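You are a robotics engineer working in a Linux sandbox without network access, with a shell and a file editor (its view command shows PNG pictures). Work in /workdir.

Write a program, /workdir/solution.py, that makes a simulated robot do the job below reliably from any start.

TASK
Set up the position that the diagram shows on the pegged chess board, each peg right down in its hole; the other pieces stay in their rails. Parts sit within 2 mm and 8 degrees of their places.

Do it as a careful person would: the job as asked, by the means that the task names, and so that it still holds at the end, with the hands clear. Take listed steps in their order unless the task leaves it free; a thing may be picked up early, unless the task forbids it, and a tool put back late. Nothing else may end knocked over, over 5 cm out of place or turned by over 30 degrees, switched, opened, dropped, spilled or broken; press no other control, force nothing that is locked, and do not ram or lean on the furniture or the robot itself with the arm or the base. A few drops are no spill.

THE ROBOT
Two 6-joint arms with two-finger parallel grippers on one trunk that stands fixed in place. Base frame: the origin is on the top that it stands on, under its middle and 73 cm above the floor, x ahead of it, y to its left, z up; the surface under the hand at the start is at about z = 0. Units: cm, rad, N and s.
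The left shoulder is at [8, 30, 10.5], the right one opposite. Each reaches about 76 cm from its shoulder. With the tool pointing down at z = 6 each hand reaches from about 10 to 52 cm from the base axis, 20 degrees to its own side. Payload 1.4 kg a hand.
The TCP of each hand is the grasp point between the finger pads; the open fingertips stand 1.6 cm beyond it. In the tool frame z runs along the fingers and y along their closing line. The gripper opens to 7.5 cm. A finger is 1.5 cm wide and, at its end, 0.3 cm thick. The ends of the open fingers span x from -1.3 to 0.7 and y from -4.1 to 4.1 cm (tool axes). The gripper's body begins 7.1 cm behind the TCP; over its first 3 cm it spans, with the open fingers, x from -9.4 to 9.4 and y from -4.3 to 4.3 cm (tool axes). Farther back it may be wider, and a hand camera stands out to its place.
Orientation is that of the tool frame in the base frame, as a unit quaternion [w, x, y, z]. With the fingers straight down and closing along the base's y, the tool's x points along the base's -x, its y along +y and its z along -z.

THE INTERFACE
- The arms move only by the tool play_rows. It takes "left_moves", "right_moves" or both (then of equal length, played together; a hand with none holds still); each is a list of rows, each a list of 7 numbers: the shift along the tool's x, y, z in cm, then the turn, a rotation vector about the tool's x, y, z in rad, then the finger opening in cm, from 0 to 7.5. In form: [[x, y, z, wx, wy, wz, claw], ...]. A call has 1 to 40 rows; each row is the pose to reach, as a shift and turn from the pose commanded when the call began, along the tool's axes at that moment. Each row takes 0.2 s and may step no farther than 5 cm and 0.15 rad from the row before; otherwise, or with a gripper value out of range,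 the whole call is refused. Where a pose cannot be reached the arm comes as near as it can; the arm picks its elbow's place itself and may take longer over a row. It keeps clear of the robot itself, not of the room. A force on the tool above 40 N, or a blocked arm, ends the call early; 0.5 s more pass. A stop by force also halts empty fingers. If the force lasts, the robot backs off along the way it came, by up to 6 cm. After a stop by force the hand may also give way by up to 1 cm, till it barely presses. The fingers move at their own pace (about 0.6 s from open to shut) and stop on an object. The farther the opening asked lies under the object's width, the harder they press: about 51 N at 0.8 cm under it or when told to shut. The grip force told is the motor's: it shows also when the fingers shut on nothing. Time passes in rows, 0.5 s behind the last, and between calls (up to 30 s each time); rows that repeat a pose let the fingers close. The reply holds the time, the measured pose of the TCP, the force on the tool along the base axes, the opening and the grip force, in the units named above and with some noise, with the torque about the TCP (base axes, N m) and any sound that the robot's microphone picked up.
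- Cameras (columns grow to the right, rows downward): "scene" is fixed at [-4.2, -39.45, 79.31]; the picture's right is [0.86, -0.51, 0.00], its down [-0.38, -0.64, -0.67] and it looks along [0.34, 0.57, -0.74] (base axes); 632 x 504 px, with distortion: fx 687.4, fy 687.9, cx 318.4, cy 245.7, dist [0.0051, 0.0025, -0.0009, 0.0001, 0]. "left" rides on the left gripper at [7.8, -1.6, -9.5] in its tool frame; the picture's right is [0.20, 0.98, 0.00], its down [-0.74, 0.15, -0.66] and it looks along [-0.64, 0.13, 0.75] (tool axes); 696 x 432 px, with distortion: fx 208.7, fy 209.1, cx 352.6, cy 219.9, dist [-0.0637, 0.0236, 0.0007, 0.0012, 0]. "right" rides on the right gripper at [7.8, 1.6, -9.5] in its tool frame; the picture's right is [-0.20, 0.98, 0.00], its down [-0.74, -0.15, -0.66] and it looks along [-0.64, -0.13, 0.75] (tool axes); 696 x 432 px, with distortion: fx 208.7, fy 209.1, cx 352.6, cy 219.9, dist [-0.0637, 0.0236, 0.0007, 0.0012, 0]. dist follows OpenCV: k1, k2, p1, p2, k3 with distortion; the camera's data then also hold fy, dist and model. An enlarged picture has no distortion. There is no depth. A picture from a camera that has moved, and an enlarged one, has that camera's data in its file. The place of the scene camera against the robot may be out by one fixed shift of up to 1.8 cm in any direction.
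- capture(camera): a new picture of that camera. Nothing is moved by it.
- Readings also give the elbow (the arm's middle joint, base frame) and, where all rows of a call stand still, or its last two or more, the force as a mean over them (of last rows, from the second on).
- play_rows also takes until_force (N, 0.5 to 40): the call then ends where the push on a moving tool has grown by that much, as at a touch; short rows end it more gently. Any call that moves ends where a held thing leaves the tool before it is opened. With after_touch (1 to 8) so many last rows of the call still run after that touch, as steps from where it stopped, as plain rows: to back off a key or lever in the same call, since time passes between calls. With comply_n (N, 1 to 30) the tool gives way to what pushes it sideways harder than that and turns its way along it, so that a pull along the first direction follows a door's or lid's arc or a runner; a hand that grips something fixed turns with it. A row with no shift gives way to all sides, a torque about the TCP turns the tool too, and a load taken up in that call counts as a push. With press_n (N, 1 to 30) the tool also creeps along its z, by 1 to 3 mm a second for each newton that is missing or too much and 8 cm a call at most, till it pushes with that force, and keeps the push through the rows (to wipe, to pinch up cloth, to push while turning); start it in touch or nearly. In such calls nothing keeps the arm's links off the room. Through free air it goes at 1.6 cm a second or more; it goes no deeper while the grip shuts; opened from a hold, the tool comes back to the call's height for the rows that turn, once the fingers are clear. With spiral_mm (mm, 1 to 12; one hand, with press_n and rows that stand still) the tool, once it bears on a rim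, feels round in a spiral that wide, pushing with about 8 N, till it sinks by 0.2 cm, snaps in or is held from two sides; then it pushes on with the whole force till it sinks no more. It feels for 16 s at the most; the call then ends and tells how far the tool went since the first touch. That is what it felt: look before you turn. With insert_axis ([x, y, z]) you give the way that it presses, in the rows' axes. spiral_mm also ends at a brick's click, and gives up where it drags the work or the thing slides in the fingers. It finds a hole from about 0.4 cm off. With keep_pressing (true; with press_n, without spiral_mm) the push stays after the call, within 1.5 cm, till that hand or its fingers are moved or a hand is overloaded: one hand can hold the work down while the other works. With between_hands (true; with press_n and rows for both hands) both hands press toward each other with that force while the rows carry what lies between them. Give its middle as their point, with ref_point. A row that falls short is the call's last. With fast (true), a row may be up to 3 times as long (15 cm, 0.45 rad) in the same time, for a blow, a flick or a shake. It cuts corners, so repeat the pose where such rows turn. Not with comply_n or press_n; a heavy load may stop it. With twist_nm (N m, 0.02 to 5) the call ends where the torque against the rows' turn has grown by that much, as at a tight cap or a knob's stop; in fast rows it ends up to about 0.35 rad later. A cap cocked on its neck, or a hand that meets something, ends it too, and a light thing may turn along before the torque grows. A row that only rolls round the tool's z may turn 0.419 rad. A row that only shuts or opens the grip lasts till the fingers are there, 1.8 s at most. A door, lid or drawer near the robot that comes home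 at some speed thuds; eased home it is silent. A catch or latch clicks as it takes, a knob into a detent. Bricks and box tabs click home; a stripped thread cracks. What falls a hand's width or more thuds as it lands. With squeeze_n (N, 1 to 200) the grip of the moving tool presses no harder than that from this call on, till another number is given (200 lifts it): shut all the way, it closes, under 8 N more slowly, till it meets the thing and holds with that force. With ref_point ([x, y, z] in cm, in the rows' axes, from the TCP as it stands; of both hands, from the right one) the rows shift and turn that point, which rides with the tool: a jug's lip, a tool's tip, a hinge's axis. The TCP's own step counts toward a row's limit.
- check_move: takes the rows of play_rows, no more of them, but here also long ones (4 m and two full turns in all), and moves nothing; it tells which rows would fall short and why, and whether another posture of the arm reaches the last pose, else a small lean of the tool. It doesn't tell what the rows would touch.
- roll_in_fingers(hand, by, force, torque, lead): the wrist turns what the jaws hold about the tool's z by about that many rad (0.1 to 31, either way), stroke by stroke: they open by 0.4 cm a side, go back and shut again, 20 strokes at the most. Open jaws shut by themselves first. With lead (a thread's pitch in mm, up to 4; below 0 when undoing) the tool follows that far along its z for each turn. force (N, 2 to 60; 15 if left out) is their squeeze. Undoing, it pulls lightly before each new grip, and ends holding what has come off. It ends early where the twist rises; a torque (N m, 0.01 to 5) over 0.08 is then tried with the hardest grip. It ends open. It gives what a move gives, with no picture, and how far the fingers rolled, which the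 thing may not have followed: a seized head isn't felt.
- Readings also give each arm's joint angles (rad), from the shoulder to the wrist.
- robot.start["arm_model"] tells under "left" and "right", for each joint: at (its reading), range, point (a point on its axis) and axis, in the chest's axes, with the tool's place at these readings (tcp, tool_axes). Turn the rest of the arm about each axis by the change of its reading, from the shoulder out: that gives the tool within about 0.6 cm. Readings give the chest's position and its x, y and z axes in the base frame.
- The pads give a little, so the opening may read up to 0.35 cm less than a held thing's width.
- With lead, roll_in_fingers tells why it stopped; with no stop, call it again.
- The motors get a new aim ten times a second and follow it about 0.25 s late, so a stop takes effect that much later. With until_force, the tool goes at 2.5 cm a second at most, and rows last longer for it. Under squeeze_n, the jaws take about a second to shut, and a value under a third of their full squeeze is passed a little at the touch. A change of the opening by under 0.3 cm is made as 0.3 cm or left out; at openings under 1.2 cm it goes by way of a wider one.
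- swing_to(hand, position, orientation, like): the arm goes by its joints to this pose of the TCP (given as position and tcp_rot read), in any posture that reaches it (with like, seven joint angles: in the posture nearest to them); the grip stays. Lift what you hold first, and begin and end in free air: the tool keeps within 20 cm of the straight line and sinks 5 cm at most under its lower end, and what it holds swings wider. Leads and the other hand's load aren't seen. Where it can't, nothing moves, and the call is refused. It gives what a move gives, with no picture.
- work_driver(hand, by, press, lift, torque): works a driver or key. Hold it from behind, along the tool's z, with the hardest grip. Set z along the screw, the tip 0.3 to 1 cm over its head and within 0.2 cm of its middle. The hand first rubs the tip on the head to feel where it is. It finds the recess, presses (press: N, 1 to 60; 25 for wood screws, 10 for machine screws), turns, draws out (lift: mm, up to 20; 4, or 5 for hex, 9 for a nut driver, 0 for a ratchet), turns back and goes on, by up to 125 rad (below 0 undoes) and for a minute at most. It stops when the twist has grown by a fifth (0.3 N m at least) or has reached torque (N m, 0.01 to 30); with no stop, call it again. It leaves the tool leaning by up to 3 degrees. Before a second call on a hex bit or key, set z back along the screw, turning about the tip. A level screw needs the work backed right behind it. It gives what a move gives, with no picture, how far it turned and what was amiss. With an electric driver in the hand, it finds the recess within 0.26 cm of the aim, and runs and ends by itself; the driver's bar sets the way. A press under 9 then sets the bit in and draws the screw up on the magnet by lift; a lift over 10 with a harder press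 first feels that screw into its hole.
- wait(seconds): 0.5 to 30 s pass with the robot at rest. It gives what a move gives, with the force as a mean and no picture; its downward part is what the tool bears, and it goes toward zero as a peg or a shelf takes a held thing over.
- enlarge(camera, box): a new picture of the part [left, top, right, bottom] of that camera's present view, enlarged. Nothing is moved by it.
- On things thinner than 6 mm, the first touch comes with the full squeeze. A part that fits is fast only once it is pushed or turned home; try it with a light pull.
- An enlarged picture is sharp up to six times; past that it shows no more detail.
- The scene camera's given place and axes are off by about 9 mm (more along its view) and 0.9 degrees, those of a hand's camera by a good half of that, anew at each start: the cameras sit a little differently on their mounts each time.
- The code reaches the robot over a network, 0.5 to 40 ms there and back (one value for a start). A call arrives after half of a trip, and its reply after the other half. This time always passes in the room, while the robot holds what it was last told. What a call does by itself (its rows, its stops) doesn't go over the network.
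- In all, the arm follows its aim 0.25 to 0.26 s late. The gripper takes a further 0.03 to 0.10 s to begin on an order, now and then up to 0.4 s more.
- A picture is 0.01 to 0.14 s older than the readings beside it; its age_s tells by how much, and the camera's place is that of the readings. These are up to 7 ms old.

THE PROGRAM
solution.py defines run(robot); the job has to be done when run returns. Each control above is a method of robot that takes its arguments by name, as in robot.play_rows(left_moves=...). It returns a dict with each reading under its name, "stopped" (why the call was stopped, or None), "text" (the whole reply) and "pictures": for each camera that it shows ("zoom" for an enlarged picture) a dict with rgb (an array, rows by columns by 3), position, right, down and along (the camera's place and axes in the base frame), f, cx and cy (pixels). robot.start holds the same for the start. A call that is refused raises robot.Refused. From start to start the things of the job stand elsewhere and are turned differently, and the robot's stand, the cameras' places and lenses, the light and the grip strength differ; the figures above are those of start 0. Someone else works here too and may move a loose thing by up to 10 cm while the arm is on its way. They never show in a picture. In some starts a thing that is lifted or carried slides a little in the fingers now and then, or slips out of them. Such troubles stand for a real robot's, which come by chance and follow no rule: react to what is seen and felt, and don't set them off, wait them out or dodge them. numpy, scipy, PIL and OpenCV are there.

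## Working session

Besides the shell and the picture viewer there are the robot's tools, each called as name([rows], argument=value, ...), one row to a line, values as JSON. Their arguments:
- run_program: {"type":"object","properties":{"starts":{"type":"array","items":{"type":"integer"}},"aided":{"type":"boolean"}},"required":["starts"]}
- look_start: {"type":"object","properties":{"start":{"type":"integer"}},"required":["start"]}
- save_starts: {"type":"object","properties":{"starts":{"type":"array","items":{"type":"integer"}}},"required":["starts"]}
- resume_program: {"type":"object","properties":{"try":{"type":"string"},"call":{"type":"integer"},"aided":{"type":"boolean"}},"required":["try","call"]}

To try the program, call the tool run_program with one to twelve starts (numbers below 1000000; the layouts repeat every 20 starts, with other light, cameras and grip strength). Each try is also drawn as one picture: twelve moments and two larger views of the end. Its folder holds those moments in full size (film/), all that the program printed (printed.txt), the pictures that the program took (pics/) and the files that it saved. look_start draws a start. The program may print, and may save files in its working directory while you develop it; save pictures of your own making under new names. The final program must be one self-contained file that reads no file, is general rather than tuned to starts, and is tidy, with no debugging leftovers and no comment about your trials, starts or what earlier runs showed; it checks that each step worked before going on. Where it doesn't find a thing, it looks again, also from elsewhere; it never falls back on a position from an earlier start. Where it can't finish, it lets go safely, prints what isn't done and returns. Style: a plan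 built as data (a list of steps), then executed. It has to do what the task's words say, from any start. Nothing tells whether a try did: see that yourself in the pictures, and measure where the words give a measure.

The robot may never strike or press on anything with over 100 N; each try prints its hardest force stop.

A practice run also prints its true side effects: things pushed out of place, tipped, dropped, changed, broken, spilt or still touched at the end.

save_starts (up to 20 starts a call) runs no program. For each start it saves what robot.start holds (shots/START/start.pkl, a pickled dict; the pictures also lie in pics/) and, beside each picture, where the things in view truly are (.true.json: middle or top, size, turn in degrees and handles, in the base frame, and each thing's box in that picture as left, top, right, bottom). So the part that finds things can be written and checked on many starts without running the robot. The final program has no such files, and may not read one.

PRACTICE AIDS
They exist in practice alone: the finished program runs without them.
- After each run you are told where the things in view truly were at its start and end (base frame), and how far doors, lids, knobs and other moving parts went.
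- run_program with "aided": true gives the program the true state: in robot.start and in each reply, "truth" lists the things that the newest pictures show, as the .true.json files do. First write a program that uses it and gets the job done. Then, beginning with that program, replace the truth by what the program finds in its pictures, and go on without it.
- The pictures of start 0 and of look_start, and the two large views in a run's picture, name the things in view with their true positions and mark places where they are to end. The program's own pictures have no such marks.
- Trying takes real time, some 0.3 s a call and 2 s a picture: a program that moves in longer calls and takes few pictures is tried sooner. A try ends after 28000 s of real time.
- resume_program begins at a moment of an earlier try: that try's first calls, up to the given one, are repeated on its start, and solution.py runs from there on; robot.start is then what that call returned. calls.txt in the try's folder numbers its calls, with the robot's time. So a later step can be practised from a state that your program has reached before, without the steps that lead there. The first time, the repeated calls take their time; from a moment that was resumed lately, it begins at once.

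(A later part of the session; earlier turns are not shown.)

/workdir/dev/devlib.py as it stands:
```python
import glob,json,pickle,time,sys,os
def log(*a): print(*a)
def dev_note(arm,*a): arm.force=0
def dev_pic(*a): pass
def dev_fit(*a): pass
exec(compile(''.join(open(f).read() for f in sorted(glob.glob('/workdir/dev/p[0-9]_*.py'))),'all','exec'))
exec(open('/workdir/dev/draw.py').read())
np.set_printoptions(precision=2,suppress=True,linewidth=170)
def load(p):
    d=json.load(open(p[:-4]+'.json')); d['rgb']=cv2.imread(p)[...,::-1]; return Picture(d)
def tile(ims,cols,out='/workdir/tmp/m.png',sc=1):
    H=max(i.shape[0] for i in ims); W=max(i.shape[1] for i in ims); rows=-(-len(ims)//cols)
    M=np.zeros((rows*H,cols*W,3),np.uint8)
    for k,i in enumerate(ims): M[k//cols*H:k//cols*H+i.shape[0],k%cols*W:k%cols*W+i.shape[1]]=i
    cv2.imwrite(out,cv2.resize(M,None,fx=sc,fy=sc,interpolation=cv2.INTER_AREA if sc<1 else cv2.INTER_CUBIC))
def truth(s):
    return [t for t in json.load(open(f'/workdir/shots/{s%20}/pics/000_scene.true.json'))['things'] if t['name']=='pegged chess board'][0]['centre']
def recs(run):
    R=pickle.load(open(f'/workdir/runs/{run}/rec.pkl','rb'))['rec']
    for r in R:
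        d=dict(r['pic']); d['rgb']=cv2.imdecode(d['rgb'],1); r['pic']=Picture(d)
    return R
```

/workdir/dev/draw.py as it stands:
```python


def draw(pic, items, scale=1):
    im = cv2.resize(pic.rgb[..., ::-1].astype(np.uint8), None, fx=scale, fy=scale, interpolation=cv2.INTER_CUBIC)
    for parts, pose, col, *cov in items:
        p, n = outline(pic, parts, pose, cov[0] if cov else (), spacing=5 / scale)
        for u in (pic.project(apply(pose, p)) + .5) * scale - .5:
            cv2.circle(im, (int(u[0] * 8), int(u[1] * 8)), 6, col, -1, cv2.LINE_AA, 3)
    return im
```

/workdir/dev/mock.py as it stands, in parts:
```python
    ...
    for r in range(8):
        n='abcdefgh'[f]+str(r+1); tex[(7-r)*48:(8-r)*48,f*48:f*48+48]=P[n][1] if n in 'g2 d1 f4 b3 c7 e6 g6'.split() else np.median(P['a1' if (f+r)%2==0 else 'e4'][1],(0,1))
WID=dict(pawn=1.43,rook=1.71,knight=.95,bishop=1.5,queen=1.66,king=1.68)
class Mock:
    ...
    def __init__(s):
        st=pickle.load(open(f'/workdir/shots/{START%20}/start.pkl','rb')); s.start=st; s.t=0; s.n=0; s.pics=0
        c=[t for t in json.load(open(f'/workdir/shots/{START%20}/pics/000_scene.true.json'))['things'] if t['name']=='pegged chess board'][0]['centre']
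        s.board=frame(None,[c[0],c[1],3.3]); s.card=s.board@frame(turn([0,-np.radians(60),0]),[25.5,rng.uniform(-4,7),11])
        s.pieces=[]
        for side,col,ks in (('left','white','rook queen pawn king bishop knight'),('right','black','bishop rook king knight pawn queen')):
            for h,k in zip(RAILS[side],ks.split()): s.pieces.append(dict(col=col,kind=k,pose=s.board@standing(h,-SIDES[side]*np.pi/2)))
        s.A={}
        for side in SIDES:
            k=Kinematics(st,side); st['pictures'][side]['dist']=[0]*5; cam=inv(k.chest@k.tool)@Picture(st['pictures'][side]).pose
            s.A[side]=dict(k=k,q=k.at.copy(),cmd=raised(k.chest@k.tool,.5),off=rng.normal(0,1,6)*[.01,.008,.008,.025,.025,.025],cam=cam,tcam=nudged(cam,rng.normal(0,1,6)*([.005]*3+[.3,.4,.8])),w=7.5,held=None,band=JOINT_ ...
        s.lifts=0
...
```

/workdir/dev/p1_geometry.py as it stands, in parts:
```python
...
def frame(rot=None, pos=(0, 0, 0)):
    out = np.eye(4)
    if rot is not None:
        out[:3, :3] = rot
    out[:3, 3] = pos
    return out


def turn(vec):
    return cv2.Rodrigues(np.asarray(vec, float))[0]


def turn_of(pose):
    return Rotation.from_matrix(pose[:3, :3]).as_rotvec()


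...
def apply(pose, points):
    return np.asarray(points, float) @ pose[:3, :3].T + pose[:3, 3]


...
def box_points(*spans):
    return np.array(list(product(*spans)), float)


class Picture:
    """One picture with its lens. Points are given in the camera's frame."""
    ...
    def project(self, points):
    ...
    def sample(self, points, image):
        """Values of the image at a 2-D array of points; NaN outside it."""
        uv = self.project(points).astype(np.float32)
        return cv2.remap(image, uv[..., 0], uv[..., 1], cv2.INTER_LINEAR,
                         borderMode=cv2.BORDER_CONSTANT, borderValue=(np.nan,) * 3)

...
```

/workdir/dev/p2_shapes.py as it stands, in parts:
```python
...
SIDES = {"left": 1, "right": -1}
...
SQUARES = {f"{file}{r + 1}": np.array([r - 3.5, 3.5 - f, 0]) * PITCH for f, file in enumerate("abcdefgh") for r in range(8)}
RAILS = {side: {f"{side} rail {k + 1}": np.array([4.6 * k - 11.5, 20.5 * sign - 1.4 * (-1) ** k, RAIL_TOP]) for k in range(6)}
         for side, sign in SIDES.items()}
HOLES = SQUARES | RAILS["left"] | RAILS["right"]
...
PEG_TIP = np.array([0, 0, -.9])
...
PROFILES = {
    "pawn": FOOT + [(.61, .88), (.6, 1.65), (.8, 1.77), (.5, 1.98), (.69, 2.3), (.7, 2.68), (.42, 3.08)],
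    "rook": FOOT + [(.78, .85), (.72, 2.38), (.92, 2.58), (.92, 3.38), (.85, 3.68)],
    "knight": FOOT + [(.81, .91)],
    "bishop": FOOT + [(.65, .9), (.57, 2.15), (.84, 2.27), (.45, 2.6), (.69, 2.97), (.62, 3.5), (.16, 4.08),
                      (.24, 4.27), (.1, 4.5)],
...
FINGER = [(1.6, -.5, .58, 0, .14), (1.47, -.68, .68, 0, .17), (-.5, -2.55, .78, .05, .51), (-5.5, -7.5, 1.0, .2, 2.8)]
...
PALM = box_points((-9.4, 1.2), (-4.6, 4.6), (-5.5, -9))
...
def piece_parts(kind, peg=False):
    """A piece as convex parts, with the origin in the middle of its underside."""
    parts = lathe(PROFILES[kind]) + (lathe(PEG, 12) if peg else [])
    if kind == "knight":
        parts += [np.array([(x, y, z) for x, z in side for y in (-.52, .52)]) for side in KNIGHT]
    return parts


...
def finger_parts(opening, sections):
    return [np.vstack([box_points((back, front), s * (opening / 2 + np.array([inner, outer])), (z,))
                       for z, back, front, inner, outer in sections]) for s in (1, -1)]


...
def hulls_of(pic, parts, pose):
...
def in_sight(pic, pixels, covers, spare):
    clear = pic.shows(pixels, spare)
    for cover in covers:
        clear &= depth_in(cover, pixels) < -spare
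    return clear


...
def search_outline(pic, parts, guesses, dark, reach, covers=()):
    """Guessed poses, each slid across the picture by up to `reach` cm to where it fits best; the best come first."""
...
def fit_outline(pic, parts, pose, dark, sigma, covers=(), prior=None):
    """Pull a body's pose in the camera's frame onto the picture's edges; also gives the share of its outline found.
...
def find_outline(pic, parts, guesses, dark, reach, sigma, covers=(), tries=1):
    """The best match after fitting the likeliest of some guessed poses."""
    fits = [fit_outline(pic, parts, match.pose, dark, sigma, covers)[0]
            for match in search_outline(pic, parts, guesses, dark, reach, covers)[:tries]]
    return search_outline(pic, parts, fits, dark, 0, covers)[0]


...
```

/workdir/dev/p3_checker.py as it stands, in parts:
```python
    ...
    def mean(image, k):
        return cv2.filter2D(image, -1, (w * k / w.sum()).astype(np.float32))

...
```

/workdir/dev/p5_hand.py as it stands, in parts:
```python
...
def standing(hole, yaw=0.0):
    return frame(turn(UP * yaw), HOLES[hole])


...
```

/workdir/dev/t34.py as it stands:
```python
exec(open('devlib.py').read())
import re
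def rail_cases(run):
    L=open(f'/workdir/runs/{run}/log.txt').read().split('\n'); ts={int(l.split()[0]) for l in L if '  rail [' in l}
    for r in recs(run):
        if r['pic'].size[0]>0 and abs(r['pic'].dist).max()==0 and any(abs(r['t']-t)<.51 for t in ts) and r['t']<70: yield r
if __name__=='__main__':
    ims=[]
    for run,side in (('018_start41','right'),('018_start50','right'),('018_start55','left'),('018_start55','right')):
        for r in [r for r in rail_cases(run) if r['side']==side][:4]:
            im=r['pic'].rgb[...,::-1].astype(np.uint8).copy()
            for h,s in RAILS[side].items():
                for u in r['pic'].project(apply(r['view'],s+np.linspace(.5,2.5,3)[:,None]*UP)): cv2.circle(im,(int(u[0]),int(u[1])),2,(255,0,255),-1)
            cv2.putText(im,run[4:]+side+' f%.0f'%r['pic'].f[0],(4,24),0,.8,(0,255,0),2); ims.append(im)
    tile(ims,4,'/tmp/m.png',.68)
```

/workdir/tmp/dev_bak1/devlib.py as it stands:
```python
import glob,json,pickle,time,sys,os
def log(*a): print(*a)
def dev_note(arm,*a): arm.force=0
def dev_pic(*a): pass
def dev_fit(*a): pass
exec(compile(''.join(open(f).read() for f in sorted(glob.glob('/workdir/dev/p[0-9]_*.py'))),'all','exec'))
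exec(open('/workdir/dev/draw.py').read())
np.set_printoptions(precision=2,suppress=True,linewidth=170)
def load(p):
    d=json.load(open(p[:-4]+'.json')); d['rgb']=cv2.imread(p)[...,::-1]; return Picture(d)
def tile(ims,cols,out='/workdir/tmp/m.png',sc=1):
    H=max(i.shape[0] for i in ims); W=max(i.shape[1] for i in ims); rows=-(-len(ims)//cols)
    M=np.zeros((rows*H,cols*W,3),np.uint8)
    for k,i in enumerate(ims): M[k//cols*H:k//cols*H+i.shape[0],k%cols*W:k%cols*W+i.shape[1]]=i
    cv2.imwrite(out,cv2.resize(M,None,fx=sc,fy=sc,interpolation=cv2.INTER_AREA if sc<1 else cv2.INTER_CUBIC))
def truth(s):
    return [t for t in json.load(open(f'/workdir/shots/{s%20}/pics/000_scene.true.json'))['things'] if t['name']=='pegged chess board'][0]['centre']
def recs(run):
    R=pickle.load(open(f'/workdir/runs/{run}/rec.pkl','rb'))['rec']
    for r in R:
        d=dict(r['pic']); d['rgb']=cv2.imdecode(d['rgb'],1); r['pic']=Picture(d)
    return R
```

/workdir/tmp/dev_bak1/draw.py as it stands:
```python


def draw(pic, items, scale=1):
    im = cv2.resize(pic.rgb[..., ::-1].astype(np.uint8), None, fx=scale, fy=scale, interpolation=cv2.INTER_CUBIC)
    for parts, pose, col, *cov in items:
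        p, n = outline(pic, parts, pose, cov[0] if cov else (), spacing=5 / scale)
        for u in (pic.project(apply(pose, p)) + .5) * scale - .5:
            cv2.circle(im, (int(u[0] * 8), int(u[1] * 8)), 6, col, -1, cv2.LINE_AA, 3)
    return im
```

View /tmp/m.png

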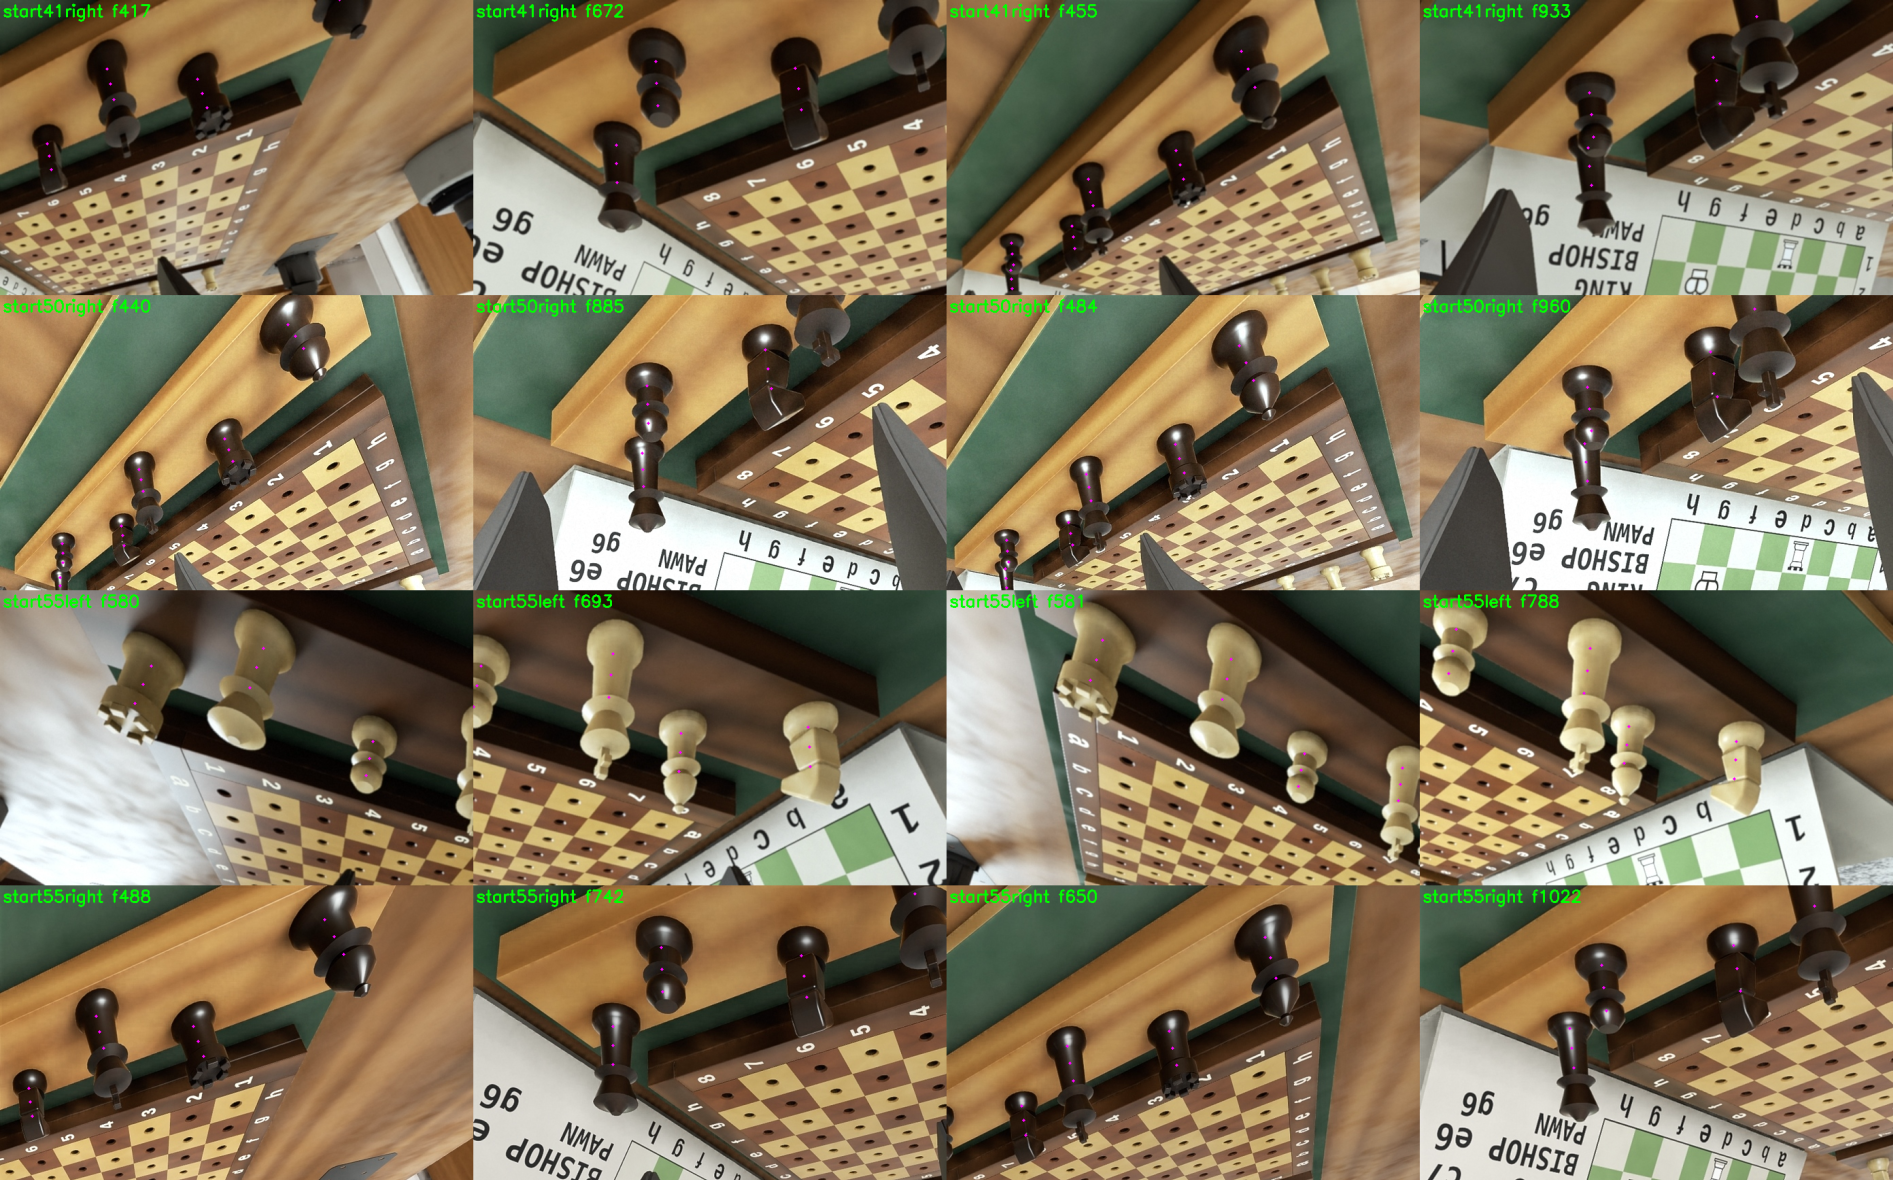

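```bash
cd /workdir/dev && cat > t35.py <<'E'
exec(open('t34.py').read().split("if __name__")[0])
TRUE=dict(left='rook queen pawn king bishop knight'.split(),right='bishop rook king knight pawn queen'.split())
guesses = [(kind, 0) for kind in PROFILES] + [("knight", k * np.pi / 2) for k in (1, 2, 3)]
out=[]
runs=sorted(os.path.basename(d) for d in glob.glob('/workdir/runs/018_*')+glob.glob('/workdir/runs/013_*'))[int(sys.argv[1])::2]
for run in runs:
    cases=list(rail_cases(run))
    for side in SIDES:
        for k,r in enumerate([r for r in cases if r['side']==side]):
            pic,view=r['pic'],r['view']; F=r['fingers']
            cov=hulls_of(pic,finger_parts(7.5,FINGER[:3])+finger_parts(7.5,FINGER[2:])+[PALM],F)
            sq=np.array([v+(.8,.8,0) for n,v in SQUARES.items() if ('abcdefgh'.index(n[0])+int(n[1]))%2==0])
            vis=in_sight(pic,pic.project(apply(view,sq)),cov,3)
            light=pic.sample(apply(view,sq[vis])[None],pic.grey)[0] if vis.any() else np.array([np.nan])
            for j in range(3*(k%2),3*(k%2)+3):
                h=list(RAILS[side])[j]; e=dict(run=run,side=side,view=k//2,j=j,kind=TRUE[side][j],light=light,p90=np.percentile(pic.grey,90),p50=np.median(pic.grey))
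                pts=box_points(np.linspace(-.4,.4,5),np.linspace(-.4,.4,5),np.linspace(.4,2.6,12))
                e['body']=pic.sample(apply(view,HOLES[h]+pts)[None],pic.rgb)[0]
                for dark in (True,False):
                    res=[]
                    for kind,yaw in guesses:
                        parts=piece_parts(kind); m=search_outline(pic,parts,[view@standing(h,yaw)],dark,.35,cov)[0]
                        pose,share=fit_outline(pic,parts,m.pose,dark,[.01]*3+[.25]*3,cov)
                        m2=search_outline(pic,parts,[pose],dark,0,cov)[0]
                        res.append((m.support,m.evidence,share,m2.support,m2.evidence))
                    e[dark]=np.array(res)
                out.append(e)
pickle.dump(out,open(f'/workdir/tmp/rail{sys.argv[1]}.pkl','wb'))
E
time (OMP_NUM_THREADS=1 python t35.py 0 & OMP_NUM_THREADS=1 python t35.py 1; wait)
cat > t36.py <<'E'
import pickle,numpy as np,warnings
warnings.simplefilter('ignore'); np.set_printoptions(precision=2,suppress=True,linewidth=170)
D=pickle.load(open('/workdir/tmp/rail0.pkl','rb'))+pickle.load(open('/workdir/tmp/rail1.pkl','rb'))
print(len(D))
for name,ref in (('abs',lambda e:255),('p90',lambda e:e['p90']),('p50',lambda e:e['p50']),('light',lambda e:np.nanmedian(e['light']))):
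  for q in (15,30,50):
    v={s:np.array([np.nanpercentile(e['body'][:,:2].mean(1),q)/ref(e) for e in D if e['side']==s]) for s in('left','right')}
    print(name,q,'white',np.nanpercentile(v['left'],[0,2,50]),'black',np.nanpercentile(v['right'],[50,98,100]),np.isnan(v['left']).sum(),np.isnan(v['right']).sum())
K='pawn rook knight bishop queen king knight knight knight'.split()
for name,f in (('cur',lambda a:(a[:,0]+a[:,2])/2),('sup',lambda a:a[:,0]),('share',lambda a:a[:,2]),('sup2',lambda a:a[:,3]),('ev',lambda a:a[:,1]/10),('ev2',lambda a:a[:,4]/10),('evshare',lambda a:(a[:,4]/(a[:,3]-.35+1e-9))*(a[:,2]-.4)/10)):
  for mode in ('true','any'):
    G={}
    for e in D: G.setdefault((e['run'],e['side'],e['j'],e['kind']),[]).append(np.nan_to_num(f(e[e['side']=='right' and mode=='true']),neginf=0,posinf=0))
    res={}
    for (run,side,j,kind),L in G.items():
        s=np.mean(L,0); t=np.array(K)==kind; res.setdefault(side[0]+kind,[]).append(s[t].max()-s[~t].max())
    print(name,mode,' '.join('%s %.2f'%(k[:3]+k[-1],min(v)) for k,v in res.items()))
E
python t36.py
```

```text
444
abs 15 white [0.27 0.29 0.53] black [0.1  0.19 0.21] 0 0
abs 30 white [0.29 0.3  0.58] black [0.12 0.22 0.25] 0 0
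abs 50 white [0.31 0.35 0.63] black [0.15 0.27 0.31] 0 0
p90 15 white [0.3  0.33 0.64] black [0.13 0.21 0.23] 0 0
p90 30 white [0.32 0.36 0.7 ] black [0.15 0.25 0.27] 0 0
p90 50 white [0.34 0.39 0.75] black [0.18 0.31 0.33] 0 0
p50 15 white [0.6  0.64 1.29] black [0.2  0.36 0.42] 0 0
p50 30 white [0.66 0.69 1.41] black [0.24 0.43 0.48] 0 0
p50 50 white [0.69 0.78 1.49] black [0.29 0.51 0.59] 0 0
light 15 white [0.39 0.44 0.65] black [0.12 0.21 0.23] 0 0
light 30 white [0.42 0.48 0.73] black [0.15 0.24 0.27] 0 0
light 50 white [0.45 0.51 0.79] black [0.18 0.3  0.34] 0 0
cur true lrok 0.17 lqun 0.22 lpan 0.24 lkig 0.17 lbip 0.33 lknt 0.25 rbip 0.24 rrok -0.09 rkig 0.06 rknt 0.21 rpan 0.36 rqun 0.15
cur any lrok 0.17 lqun 0.22 lpan 0.24 lkig 0.17 lbip 0.33 lknt 0.25 rbip 0.28 rrok 0.09 rkig 0.14 rknt 0.22 rpan 0.36 rqun 0.13
sup true lrok 0.13 lqun 0.09 lpan 0.19 lkig 0.05 lbip 0.27 lknt 0.18 rbip 0.22 rrok -0.10 rkig 0.03 rknt 0.17 rpan 0.33 rqun 0.11
sup any lrok 0.13 lqun 0.09 lpan 0.19 lkig 0.05 lbip 0.27 lknt 0.18 rbip 0.21 rrok 0.06 rkig 0.04 rknt 0.16 rpan 0.32 rqun 0.11
share true lrok 0.20 lqun 0.28 lpan 0.27 lkig 0.27 lbip 0.33 lknt 0.25 rbip 0.26 rrok -0.09 rkig 0.07 rknt 0.24 rpan 0.38 rqun 0.20
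share any lrok 0.20 lqun 0.28 lpan 0.27 lkig 0.27 lbip 0.33 lknt 0.25 rbip 0.33 rrok 0.12 rkig 0.25 rknt 0.27 rpan 0.38 rqun 0.14
sup2 true lrok 0.14 lqun 0.12 lpan 0.21 lkig 0.07 lbip 0.23 lknt 0.21 rbip 0.20 rrok -0.05 rkig 0.00 rknt 0.17 rpan 0.33 rqun 0.10
sup2 any lrok 0.14 lqun 0.12 lpan 0.21 lkig 0.07 lbip 0.23 lknt 0.21 rbip 0.23 rrok 0.07 rkig 0.05 rknt 0.16 rpan 0.32 rqun 0.12
ev true lrok 0.23 lqun 0.18 lpan 0.32 lkig 0.14 lbip 0.52 lknt 0.24 rbip 0.43 rrok -0.07 rkig 0.09 rknt 0.18 rpan 0.43 rqun 0.15
ev any lrok 0.23 lqun 0.18 lpan 0.32 lkig 0.14 lbip 0.52 lknt 0.24 rbip 0.43 rrok 0.15 rkig 0.09 rknt 0.14 rpan 0.37 rqun 0.15
ev2 true lrok 0.26 lqun 0.24 lpan 0.32 lkig 0.18 lbip 0.42 lknt 0.27 rbip 0.41 rrok -0.03 rkig 0.05 rknt 0.18 rpan 0.44 rqun 0.15
ev2 any lrok 0.26 lqun 0.24 lpan 0.32 lkig 0.18 lbip 0.42 lknt 0.27 rbip 0.45 rrok 0.17 rkig 0.14 rknt 0.13 rpan 0.39 rqun 0.16
evshare true lrok 0.26 lqun 0.65 lpan 0.49 lkig 0.58 lbip 0.63 lknt 0.31 rbip 0.53 rrok -0.10 rkig 0.17 rknt 0.29 rpan 0.55 rqun 0.35
evshare any lrok 0.26 lqun 0.65 lpan 0.49 lkig 0.58 lbip 0.63 lknt 0.31 rbip 0.56 rrok 0.18 rkig 0.53 rknt 0.29 rpan 0.54 rqun 0.23
real	1m47.425s
user	3m21.981s
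sys	0m8.770s
```

```bash
cd /workdir/runs && sed -n '/ 7[0-9] STEP carry right the black king/,/STEP pick right the black bishop/p' 018_start55/log.txt | grep -v "crossings\|settle" | cut -c1-170; echo; sed -n '/STEP pick left the white knight/,/STEP release left the white knight/p' 018_start52/log.txt | grep -v "crossings\|settle"| cut -c1-170; for d in 018*; do echo $d $(grep "  height" $d/log.txt | awk '{print $3}') '|' $(grep "released" $d/log.txt | awk '{print $NF}'); done
```

```text
   73 STEP carry right the black king c7
   78     look right tip [6.88 4.59 7.68] jump [-0.31 -0.15 -0.34] [ 0.79 -1.    0.01] F [-3.6 -4.7 -1.5] w 1.72
   78     held 0.84 7.0 [ 0.03  0.   -0.  ] [0.11 0.68 1.74] slid 0.86 7.4 [-0.06 -0.01  0.07] [0.02 4.22 2.19] w 1.72
   78 STEP insert right the black king c7
   81     look right tip [7.43 4.36 3.08] jump [-0.01 -0.04 -0.12] [-0.01 -0.07  0.11] F [5.1 5.2 2.2] w 1.72
   81     held 0.79 6.4 [-0.05 -0.   -0.01] [-0.05  1.35 -0.12] slid 0.83 7.1 [-0.16 -0.    0.01] [-0.03  6.42  0.44] w 1.72
   81     SLID
   81     peg miss [-0.55 -0.37 -0.16]
   87     look right tip [7.66 4.48 3.31] jump [ 0.05 -0.05  0.06] [-0.05 -0.09 -0.8 ] F [2.4 2.6 0. ] w 1.72
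   87     held 0.83 6.9 [-0.01 -0.    0.  ] [0.05 0.33 0.13] slid 0.85 7.2 [-0.05 -0.01  0.03] [0.06 2.42 0.43] w 1.72
   87     peg miss [-0.01 -0.02  0.03]
   90     lowered [-0.05  0.05  0.63] [-2.  -3.3  2.3]
   92     pressed 3 [-0.11  0.02  0.58] [-0.01 -0.47  0.12] [-1.6 -2.7  5.2]
   94     look right tip [7.6  4.57 2.82] jump [-0.04  0.04 -0.04] [-0.06  0.13  0.07] F [1.6 1.5 0.5] w 1.72
   94     held 0.81 6.2 [ 0.  0. -0.] [-0.02 -0.14 -0.1 ] slid 0.81 6.2 [-0.08 -0.    0.03] [-0.08  4.74  0.5 ] w 1.72
   94     height 0.73
   97     look right tip [7.8  4.77 4.4 ] jump [-0.21  0.2   0.08] [-0.04  0.08 -0.14] F [-4.5 -5.3 -1.7] w 1.72
   97     held 0.70 4.9 [0.04 0.   0.01] [ 0.02 -0.42 -0.19] slid 0.84 7.1 [ 0.08 -0.07  0.52] [-0.03  3.22  0.43] w 1.72
   97     SLID
   97     peg miss [0.08 0.18 1.11]
  106     look right tip [7.58 4.46 3.2 ] jump [-0.   -0.01 -0.09] [ 0.11 -0.06 -0.39] F [ 3.   4.1 -0.8] w 1.72
  106     held 0.85 7.3 [-0.06  0.01  0.01] [ 0.07 -0.82  0.77] slid 0.86 7.5 [-0.06  0.    0.07] [ 0.16 -0.74  0.83] w 1.72
  106     peg miss [ 0.    0.03 -0.03]
  109     lowered [0.03 0.02 0.83] [-4.2 -6.7 -0.9]
  111     pressed 3 [-0.07 -0.02  0.72] [ 0.18 -0.7   0.37] [-2.5 -5.   4. ]
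  112     look right tip [7.84 4.28 2.96] jump [ 0.22 -0.18 -0.02] [-0.08 -0.01  0.44] F [1.5 2.8 1.7] w 1.72
  112     held 0.82 6.5 [ 0.  0. -0.] [ 0.02 -0.14 -0.16] slid 0.82 6.3 [ 0.06  0.01 -0.05] [ 0.03 -2.87 -0.45] w 1.72
  112     height 1.00
  116     look right tip [7.26 4.4  3.98] jump [-0.01 -0.05 -0.03] [ 0.03 -0.01  0.19] F [-1.9 -4.4 -2.6] w 1.72
  116     held 0.84 7.2 [-0.04 -0.01 -0.  ] [ 0.02 -0.44  0.04] slid 0.85 7.4 [-0.06 -0.   -0.02] [-0.03  0.57  0.19] w 1.72
  116     peg miss [-0.26 -0.03  0.76]
  120     look right tip [7.47 4.51 3.32] jump [0.03 0.07 0.11] [-0.22  0.04 -0.09] F [-3.3 -4.6 -0.5] w 1.72
  120     held 0.85 7.4 [-0.  0. -0.] [0.   0.32 0.01] slid 0.86 7.5 [ 0.03  0.02 -0.12] [-0.01 -0.54 -0.07] w 1.72
  120     peg miss [-0.    0.03 -0.04]
  123     lowered [ 0.14 -0.16  0.12] [3.1 3.5 3.4]
  125     pressed 3 [ 0.12 -0.09  0.02] [ 0.22 -0.15 -0.38] [2.  3.7 4.7]
  126     look right tip [7.46 4.51 2.11] jump [-0.21  0.14 -0.06] [ 0.15 -0.06 -0.39] F [1.2 2.3 1.6] w 1.72
  126     held 0.81 6.3 [ 0.05  0.   -0.  ] [ 0.14 -0.21 -0.38] slid 0.83 6.6 [-0.04  0.02 -0.16] [ 0.03  2.59 -0.13] w 1.72
  126     height 0.06
  126 STEP release right the black king c7
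  128     look right tip [7.48 4.52 2.11] jump [0.01 0.01 0.  ] [0.04 0.04 0.12] F [0.5 2.  0.3] w 3.42
  128     measure the black king support 0.81 E 7.6 at [7.49 4.51 0.04] off [-0.01  0.01  0.04] [ 0.29 -0.39 -0.01]
  128   released the black king height 0.04
  128 STEP pick right the black bishop e6

  200 STEP pick left the white knight f4
  206     look left tip [11.31 21.77  8.34] jump [-0.17 -0.51  0.35] [ 0.15 -1.63 -0.11] F [-5.8  1.4 -3.6] w 3.43
  206     measure the white knight support 0.86 E 7.0 at [11.43 22.   -0.07] off [-0.07  0.1   0.13] [0.08 0.07 0.07]
  210     measure the white knight support 0.82 E 6.2 at [11.47 22.03 -0.14] off [-0.03  0.13  0.06] [-0.03  0.34 -0.46]
  210     look left tip [11.56 21.7   1.45] jump [ 0.03 -0.13 -0.06] [-0. -0. -0.] F [ 1.  -0.6  2.3] w 3.43
  211     look left tip [11.46 21.86  1.45] jump [-0.06  0.03 -0.04] [ 0.08 -0.09 -0.05] F [ 3.1 -1.9  0.2] w 3.43
  211     measure the white knight support 0.84 E 6.4 at [11.41 21.94 -0.16] off [-0.09  0.04  0.04] [ 0.06  0.2  -0.06]
  214     held 0.84 5.1 [-0.06  0.15 -0.03] [ 0.01  0.95 -1.41] slid 0.85 5.2 [-0.03  0.13 -0.2 ] [ 0.03 -1.53 -0.86] w 2.35
  214 STEP carry left the white knight f4
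  220     look left tip [-1.67 -3.92  6.41] jump [ 0.3   0.49 -0.1 ] [-0.29  1.58  0.07] F [-3.8  6.9 -2.3] w 2.35
  220     held 0.80 5.1 [-0.01 -0.01 -0.01] [0.   0.26 0.05] slid 0.79 5.0 [ 0.   -0.01 -0.1 ] [ 0.23 -0.7   0.26] w 2.35
  220 STEP insert left the white knight f4
  222     look left tip [-1.66 -4.55  3.62] jump [0.01 0.04 0.05] [-0.05  0.08 -0.07] F [ 0.7 -0.2  2.4] w 2.35
  222     held 0.79 5.0 [ 0.   -0.01 -0.  ] [-0.29  0.13 -0.14] slid 0.79 5.0 [ 0.   -0.01 -0.07] [-0.02 -0.41 -0.05] w 2.35
  222     peg miss [ 0.01 -0.07  0.92]
  228     look left tip [-1.65 -4.52  2.58] jump [ 0.03 -0.01 -0.15] [-0.06 -0.1  -0.06] F [ 1.4  0.6 -0.6] w 2.35
  228     held 0.80 5.2 [-0.01 -0.   -0.  ] [-0.18  0.18 -0.31] slid 0.79 5.0 [-0.01 -0.   -0.09] [ 0.1  -0.37 -0.29] w 2.35
  228     peg miss [-0.02 -0.03 -0.12]
  231     lowered [ 0.01 -0.05  0.61] [ 0.9 -3.4  7.9]
  233     pressed 3 [-0.02 -0.03  0.49] [-0.15 -0.34  0.45] [-0.6 -2.2 10.5]
  234     look left tip [-1.66 -4.51  2.19] jump [-0.09 -0.03  0.06] [ 0.09 -0.06  0.13] F [-1.2  3.  -1. ] w 2.35
  234     held 0.80 4.8 [ 0.01 -0.01 -0.01] [-0.2  -0.03  0.27] slid 0.81 4.8 [ 0.02 -0.02 -0.11] [ 0.05 -1.22  0.55] w 2.35
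  234     height 0.70
  237     look left tip [-1.51 -4.68  3.66] jump [-0.23 -0.13  0.05] [0.01 0.04 0.14] F [-3.5  5.6 -1.1] w 2.35
  237     held 0.57 2.5 [ 0.05  0.13 -0.02] [-0.43  0.24 -2.94] slid 0.81 5.2 [0.09 0.07 0.51] [-0.8   1.77 -0.8 ] w 2.35
  237     SLID
  237     peg miss [ 0.09 -0.17  0.95]
  245     look left tip [-1.61 -4.5   2.55] jump [ 0.02 -0.01 -0.13] [-0.04 -0.05  0.11] F [ 4.  -5.1  0.8] w 2.35
  245     held 0.80 5.2 [-0.  0. -0.] [ 0.4  -0.58 -1.28] slid 0.82 5.3 [ 0.03 -0.01 -0.08] [ 0.68 -2.48 -0.82] w 2.35
  245     peg miss [ 0.01 -0.1  -0.14]
  248     lowered [ 0.07 -0.15  0.76] [-0.1  0.8  2.8]
  250     pressed 3 [ 0.02 -0.11  0.68] [ 0.22 -0.86 -0.15] [1.  1.1 5.5]
  251     look left tip [-1.32 -4.36  2.43] jump [0.2  0.16 0.06] [ 0.03  0.02 -0.31] F [ 1.9 -1.9  0.7] w 2.35
  251     held 0.81 4.9 [ 0.01 -0.01 -0.01] [ 0.21 -0.32 -0.31] slid 0.81 4.9 [ 0.03 -0.02 -0.09] [ 0.43 -1.83  0.24] w 2.35
  251     height 1.04
  255     look left tip [-1.74 -4.43  3.94] jump [0.08 0.04 0.08] [-0.    0.1  -0.05] F [-2.1  7.7 -1.5] w 2.35
  255     held 0.79 5.1 [-0.02 -0.01 -0.01] [-0.05  0.68  0.53] slid 0.81 5.3 [ 0.01 -0.02 -0.17] [ 0.2  -1.82  0.92] w 2.35
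  255     peg miss [-0.01  0.01  1.22]
  257     look left tip [-1.74 -4.44  2.7 ] jump [-0.02 -0.01 -0.05] [-0.06 -0.   -0.02] F [ 1.1 -0.1  0.6] w 2.35
  257     held 0.80 5.2 [-0.01  0.02 -0.  ] [ 0.47  0.18 -0.  ] slid 0.80 5.2 [ 0.02  0.01 -0.15] [ 0.9  -1.83  0.23] w 2.35
  257     peg miss [-0.01  0.   -0.01]
  260     lowered [-0.01 -0.03  0.65] [ 0.3 -1.2  4.7]
  262     pressed 3 [-0.01  0.05  0.51] [-0.21 -0.25  0.19] [-0.9 -0.2  7.5]
  264     look left tip [-1.74 -4.43  2.18] jump [-0.07 -0.   -0.05] [ 0.02 -0.12 -0.  ] F [ 0.6  0.5 -0.5] w 2.35
  264     held 0.77 4.5 [ 0.02 -0.02 -0.01] [-0.27 -0.23  0.21] slid 0.81 4.9 [ 0.08 -0.03 -0.17] [-0.26 -3.85  0.49] w 2.35
  264     height 0.65
  266     lowered [0.14 0.14 0.54] [-0.2 -1.3  3. ]
  269     pressed 7 [-0.05  0.27 -0.31] [-0.17  0.4   0.07] [-0.9  1.   7.7]
  271     look left tip [-1.78 -4.32  1.57] jump [-0.06 -0.09  0.01] [ 0.02 -0.01  0.21] F [-0.7  2.   0.1] w 2.33
  271     held 0.80 4.8 [-0.02 -0.01 -0.  ] [-0.   -0.26 -0.81] slid 0.82 4.9 [ 0.03 -0.03 -0.15] [ 0.01 -3.71 -0.29] w 2.33
  271     height 0.04
  271 STEP release left the white knight f4
018_start41 0.00 0.05 0.03 0.03 0.04 0.05 | 0.01 0.04 0.02 0.04 0.03 0.05
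018_start43 0.05 0.07 0.04 0.01 0.07 0.04 0.03 | 0.05 0.04 0.04 0.03 0.04 0.04 0.02
018_start44 0.01 0.03 0.04 0.06 0.03 0.07 0.06 | 0.01 0.03 0.06 0.05 0.01 0.02 0.05
018_start45 0.01 0.02 0.06 0.04 0.04 0.02 0.03 | 0.01 0.02 0.06 0.05 0.05 0.02 0.03
018_start46 0.03 0.05 0.08 0.04 0.04 0.03 0.03 | 0.03 0.04 0.08 0.04 0.03 0.05 0.03
018_start47 0.04 0.02 0.05 0.08 0.04 0.04 0.04 | 0.04 0.02 0.05 0.05 0.03 0.03 0.03
018_start48 0.04 0.06 0.04 0.06 0.05 0.05 0.01 | 0.04 0.03 0.05 0.06 0.04 0.03 0.02
018_start49 0.02 0.03 0.03 0.06 0.04 0.05 0.05 | 0.02 0.03 0.03 0.06 0.05 0.03 0.02
018_start50 0.02 0.04 0.06 0.03 0.07 0.04 | 0.01 0.01 0.07 0.04 0.03 0.02
018_start52 0.01 0.01 0.04 0.05 0.70 1.04 0.65 0.04 0.05 0.05 | 0.00 0.01 0.06 0.04 0.05 0.05 0.04
018_start53 0.03 0.07 0.03 0.05 0.04 0.04 0.06 | 0.01 0.02 0.03 0.04 0.04 0.03 0.05
018_start55 0.73 1.00 0.06 0.04 0.04 0.04 0.05 0.03 | 0.04 0.03 0.03 0.00 0.06 0.01
```

```bash
cd /workdir/dev && cat > t37.py <<'E'
exec(open('devlib.py').read())
# compare dark modes on held black pieces: fitted depth offsets, support, and the peg tip's shift
rows=[]
for run in sorted(os.path.basename(d) for d in glob.glob('/workdir/runs/018_*'))[int(sys.argv[1])::2]:
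    rec=recs(run); first={}
    for k,r in enumerate(rec[:-1]):
        if r['pic'].f[0]>400 and r['piece'] and r['piece'][0]=='black' and rec[k+1]['piece']:
            pic,F=r['pic'],r['fingers']; kind=r['piece'][1]; held0=rec[k+1]['held']
            z=(inv(r['view'])@F@held0)[2,3]
            cov=hulls_of(pic,finger_parts(r['width'],FINGER[:3])+finger_parts(r['width'],FINGER[2:])+[PALM],F)
            eye=inv(F)[:3,3]; S=F@frame(turn([0,np.arctan2(-eye[0],-eye[2]),0])); held=inv(S)@F@held0
            parts=[apply(held,p) for p in piece_parts(kind,z>.7)]
            o=[]
            for dark in (True,False):
                m=find_outline(pic,parts,[S],dark,.15,[.03,.1,.03,.4,.1,.4],cov); D=inv(S)@m.pose
                o+=[m.support,*(apply(D@held,PEG_TIP)-apply(held,PEG_TIP)),np.degrees(turn_of(D)[1])]
            rows.append((run,kind,r['t'],z,*o))
pickle.dump(rows,open(f'/workdir/tmp/hd{sys.argv[1]}.pkl','wb'))
E
(OMP_NUM_THREADS=1 python t37.py 0 & OMP_NUM_THREADS=1 python t37.py 1; wait); python - <<'E'
import pickle,numpy as np
np.set_printoptions(precision=2,suppress=True,linewidth=170)
R=pickle.load(open('/workdir/tmp/hd0.pkl','rb'))+pickle.load(open('/workdir/tmp/hd1.pkl','rb'))
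for kind in('king','bishop','pawn'):
    A=np.array([r[4:] for r in R if r[1]==kind]); print(kind,len(A)); print(' mean',A.mean(0)); print(' std ',A.std(0)); print(' min ',A.min(0)); print(' max ',A.max(0))
E
```

```text
Still running in the background as job /tmp/bash_jobs.1000/be846d3dd822 (pid 5122).bash:  5127 Killed                     OMP_NUM_THREADS=1 python t37.py 1
```

```bash
cd /workdir/runs && kill -- -$(cat /tmp/bash_jobs.1000/be846d3dd822/pid) 2>/dev/null; grep "held\|STEP pick\|height\|plan" 018_start43/log.txt | cut -c1-170 | head -60
```

```text
   51 plan the black king right c7 cost 2.8 lean 35 [30. 30.]
   51 plan the black bishop right e6 cost 1.8 lean 22 [15. 30.]
   51 plan the black pawn right g6 cost 0.9 lean 22 [45. 45.]
   51 plan the white king left g2 cost 0.5 lean 22 [-30. -30.]
   51 plan the white knight left f4 cost 1.5 lean 22 [-30. -30.]
   51 plan the white rook left d1 cost 1.5 lean 22 [30. 30.]
   51 plan the white pawn left b3 cost 0.9 lean 22 [-15. -15.]
   51 STEP pick right the black king c7
   74     held 0.85 7.2 [-0.02 -0.07 -0.  ] [-0.06 -0.59  0.41] slid 0.85 7.1 [-0.11 -0.1   0.22] [-0.19  4.47  0.72] w 1.72
   80     held 0.83 7.2 [ 0.01  0.02 -0.  ] [ 0.08  0.69 -0.58] slid 0.85 7.7 [-0.09 -0.01  0.24] [-0.12  5.57 -0.01] w 1.72
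   82     held 0.78 6.5 [ 0.01  0.   -0.01] [ 0.05  1.2  -0.33] slid 0.83 7.4 [-0.14 -0.01  0.13] [-0.04  9.11  0.43] w 1.72
   88     held 0.84 7.5 [ 0.01 -0.    0.  ] [ 0.09 -0.12  0.2 ] slid 0.85 7.7 [-0.02 -0.    0.04] [0.26 1.14 0.35] w 1.72
   96     held 0.84 7.5 [-0.  0. -0.] [0.03 0.1  0.01] slid 0.85 7.7 [-0.06 -0.    0.05] [0.17 3.19 0.4 ] w 1.72
  103     held 0.84 7.6 [-0.  0.  0.] [ 0.12  0.15 -0.  ] slid 0.84 7.5 [-0.    0.    0.02] [0.24 0.32 0.03] w 1.72
  109     held 0.84 7.1 [ 0. -0. -0.] [ 0.14 -0.04  0.09] slid 0.85 7.1 [ 0.02  0.   -0.05] [ 0.1  -1.56 -0.07] w 1.72
  109     height 0.05
  112   released the black king height 0.05
  112 STEP pick right the black bishop e6
  129     held 0.89 5.8 [-0.03 -0.03  0.01] [ 0.05 -0.9   0.07] slid 0.89 5.9 [-0.04 -0.05  0.24] [-0.2   1.6   0.34] w 1.53
  134     held 0.83 5.3 [0.01 0.   0.01] [ 0.04 -0.    0.1 ] slid 0.86 5.9 [-0.01 -0.02  0.22] [-0.2   2.45  0.39] w 1.53
  136     held 0.85 5.4 [-0.03  0.    0.01] [ 0.03  1.05 -0.07] slid 0.86 5.7 [-0.04 -0.01  0.12] [-0.05  2.32  0.02] w 1.53
  145     held 0.84 5.5 [-0.   -0.    0.01] [-0.1   0.28  0.18] slid 0.84 5.6 [-0.02 -0.02  0.13] [-0.18  1.71  0.3 ] w 1.53
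  150     held 0.88 5.7 [ 0. -0.  0.] [ 0.04 -0.28  0.  ] slid 0.87 5.9 [-0.02 -0.02  0.19] [-0.22  2.13  0.2 ] w 1.53
  150     height 0.07
  152   released the black bishop height 0.04
  152 STEP pick right the black pawn g6
  169     held 0.78 3.0 [-0.02 -0.05 -0.01] [ 0.1  -0.03 -0.12] slid 0.78 3.0 [-0.03 -0.06  0.05] [-0.07  0.89  0.02] w 1.43
  173     held 0.79 3.3 [-0.02  0.   -0.01] [-0.07  1.42  0.31] slid 0.86 4.0 [-0.07 -0.02  0.05] [-0.24  4.71  0.71] w 1.43
  175     held 0.83 3.8 [ 0.01  0.   -0.  ] [ 0.12 -0.08 -0.12] slid 0.83 3.7 [0.   0.01 0.05] [ 0.27  0.49 -0.24] w 1.43
  177     held 0.82 3.8 [ 0.  0. -0.] [ 0.14 -0.07 -0.05] slid 0.83 3.7 [-0.01  0.01  0.02] [ 0.31  0.47 -0.04] w 1.43
  179     held 0.81 3.7 [ 0.  0. -0.] [ 0.04 -0.29 -0.08] slid 0.83 3.9 [-0.02 -0.    0.06] [ 0.06  1.29 -0.08] w 1.43
  185     held 0.87 3.8 [ 0. -0. -0.] [ 0.03 -0.21  0.15] slid 0.87 3.7 [-0.01 -0.01 -0.05] [-0.13 -0.1   0.44] w 1.43
  185     height 0.04
  187   released the black pawn height 0.04
  198 STEP pick left the white king g2
  214     held 0.81 7.4 [-0.05 -0.01 -0.  ] [-0.09  0.66  1.49] slid 0.82 7.6 [-0.09 -0.01  0.04] [-0.34  2.04  1.16] w 1.72
  219     held 0.77 6.8 [-0.02 -0.01 -0.  ] [-0.63 -0.44  0.63] slid 0.78 6.8 [-0.01 -0.01 -0.04] [-0.93 -0.75  0.54] w 1.72
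  221     held 0.75 6.4 [-0.03 -0.   -0.01] [-0.17 -0.33  0.07] slid 0.79 6.5 [ 0.06 -0.04 -0.36] [-0.43 -3.54  0.23] w 1.72
  224     held 0.74 6.3 [0.04 0.   0.  ] [-0.19 -0.01 -0.17] slid 0.74 6.3 [0.04 0.   0.06] [-0.38  0.46 -0.31] w 1.72
  229     held 0.77 6.7 [-0. -0.  0.] [-0.05 -0.19 -0.31] slid 0.77 6.6 [-0.01  0.    0.05] [-0.2   0.32 -0.34] w 1.72
  229     height 0.01
  232   released the white king height 0.03
  232 STEP pick left the white knight f4
  249     held 0.82 5.1 [-0.01  0.22 -0.04] [ 0.26  0.13 -2.7 ] slid 0.82 5.1 [ 0.03  0.2  -0.18] [ 0.27 -2.07 -2.38] w 2.34
  255     held 0.79 4.7 [ 0.   -0.01 -0.01] [-0.18 -0.07  0.13] slid 0.79 4.7 [ 0.04 -0.03 -0.14] [-0.68 -1.88 -0.01] w 2.34
  257     held 0.79 4.8 [-0.01  0.01 -0.  ] [0.45 0.42 0.01] slid 0.78 4.8 [-0.02  0.03  0.08] [0.92 1.53 0.11] w 2.34
  263     held 0.78 4.7 [-0.  0. -0.] [0.23 0.17 0.07] slid 0.79 4.8 [-0.02  0.01  0.09] [0.39 1.48 0.04] w 2.34
  269     held 0.84 5.3 [ 0.    0.01 -0.01] [0.53 0.15 0.15] slid 0.84 5.2 [ 0.03 -0.01 -0.14] [ 0.14 -1.69  0.2 ] w 2.34
  269     height 0.07
  271   released the white knight height 0.04
  271 STEP pick left the white rook d1
  284     held 0.74 3.6 [-0.01  0.08 -0.01] [ 0.15  1.28 -0.44] slid 0.78 3.9 [-0.02  0.07 -0.15] [ 0.1   0.36 -0.5 ] w 1.72
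  288     held 0.75 3.8 [-0.02 -0.01 -0.01] [-0.04  0.74  0.05] slid 0.76 3.8 [-0.02 -0.01 -0.1 ] [-0.08 -0.07 -0.04] w 1.72
  291     held 0.73 3.6 [-0.01  0.   -0.01] [0.01 0.08 0.04] slid 0.75 3.7 [ 0.03  0.   -0.29] [ 0.15 -3.1  -0.32] w 1.72
  297     held 0.72 3.4 [ 0.   -0.01 -0.  ] [-0.02 -0.06  0.09] slid 0.73 3.6 [ 0.02  0.   -0.12] [ 0.08 -1.49 -0.24] w 1.72
  303     held 0.73 3.5 [ 0.    0.01 -0.  ] [ 0.11  0.27 -0.23] slid 0.73 3.5 [ 0.01  0.01 -0.05] [ 0.16 -0.29 -0.4 ] w 1.72
  303     height 0.04
  305   released the white rook height 0.04
  305 STEP pick left the white pawn b3
  320     held 0.82 3.7 [-0.07  0.03 -0.01] [-0.15  0.91  0.16] slid 0.82 3.7 [-0.1   0.03  0.  ] [-0.2   2.57  0.11] w 1.46
```

```bash
cd /workdir/dev && python - <<'E'
s=open('devlib.py').read()
s=s[:s.index('def recs')]+'''class Rec(dict):
    def __getitem__(s,k):
        if k!='pic': return dict.__getitem__(s,k)
        d=dict(dict.__getitem__(s,k)); d['rgb']=cv2.imdecode(d['rgb'],1); return Picture(d)
    @property
    def f(s): return dict.__getitem__(s,'pic')['f']
def recs(run):
    return [Rec(r) for r in pickle.load(open(f'/workdir/runs/{run}/rec.pkl','rb'))['rec']]
'''
open('devlib.py','w').write(s)
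E
sed -i "s/r\['pic'\].f\[0\]>400 and/r.f>400 and/" t37.py
time (OMP_NUM_THREADS=1 python t37.py 0 & OMP_NUM_THREADS=1 python t37.py 1; wait); python - <<'E'
import pickle,numpy as np
np.set_printoptions(precision=2,suppress=True,linewidth=170)
R=pickle.load(open('/workdir/tmp/hd0.pkl','rb'))+pickle.load(open('/workdir/tmp/hd1.pkl','rb'))
for kind in('king','bishop','pawn'):
    A=np.array([r[4:] for r in R if r[1]==kind]); print(kind,len(A)); print(' mean',A.mean(0)); print(' std ',A.std(0)); print(' min ',A.min(0)); print(' max ',A.max(0))
E
```

```text
king 53
 mean [ 0.82  0.01 -0.    0.02 -0.01  0.84  0.02 -0.    0.05  0.46]
 std  [0.03 0.02 0.01 0.08 1.09 0.02 0.02 0.01 0.09 1.25]
 min  [ 0.76 -0.05 -0.06 -0.12 -2.92  0.78 -0.04 -0.06 -0.11 -3.09]
 max  [0.87 0.11 0.02 0.45 2.19 0.86 0.11 0.03 0.54 2.13]
bishop 45
 mean [ 0.86  0.01 -0.    0.02  0.46  0.86  0.03 -0.01  0.09  0.98]
 std  [0.02 0.02 0.   0.03 0.67 0.02 0.02 0.01 0.02 0.75]
 min  [ 0.81 -0.02 -0.01 -0.04 -0.79  0.82 -0.03 -0.03  0.03 -1.3 ]
 max  [0.9  0.05 0.   0.06 2.1  0.9  0.06 0.   0.14 2.48]
pawn 49
 mean [ 0.81  0.01  0.   -0.01  0.48  0.83  0.01 -0.01  0.05  0.54]
 std  [0.04 0.02 0.01 0.02 0.89 0.02 0.02 0.01 0.02 0.82]
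 min  [ 0.71 -0.03 -0.01 -0.06 -1.17  0.79 -0.04 -0.04 -0.02 -1.71]
 max  [0.86 0.05 0.03 0.04 2.31 0.87 0.05 0.01 0.11 2.21]
real	0m20.150s
user	0m35.541s
sys	0m0.703s
```

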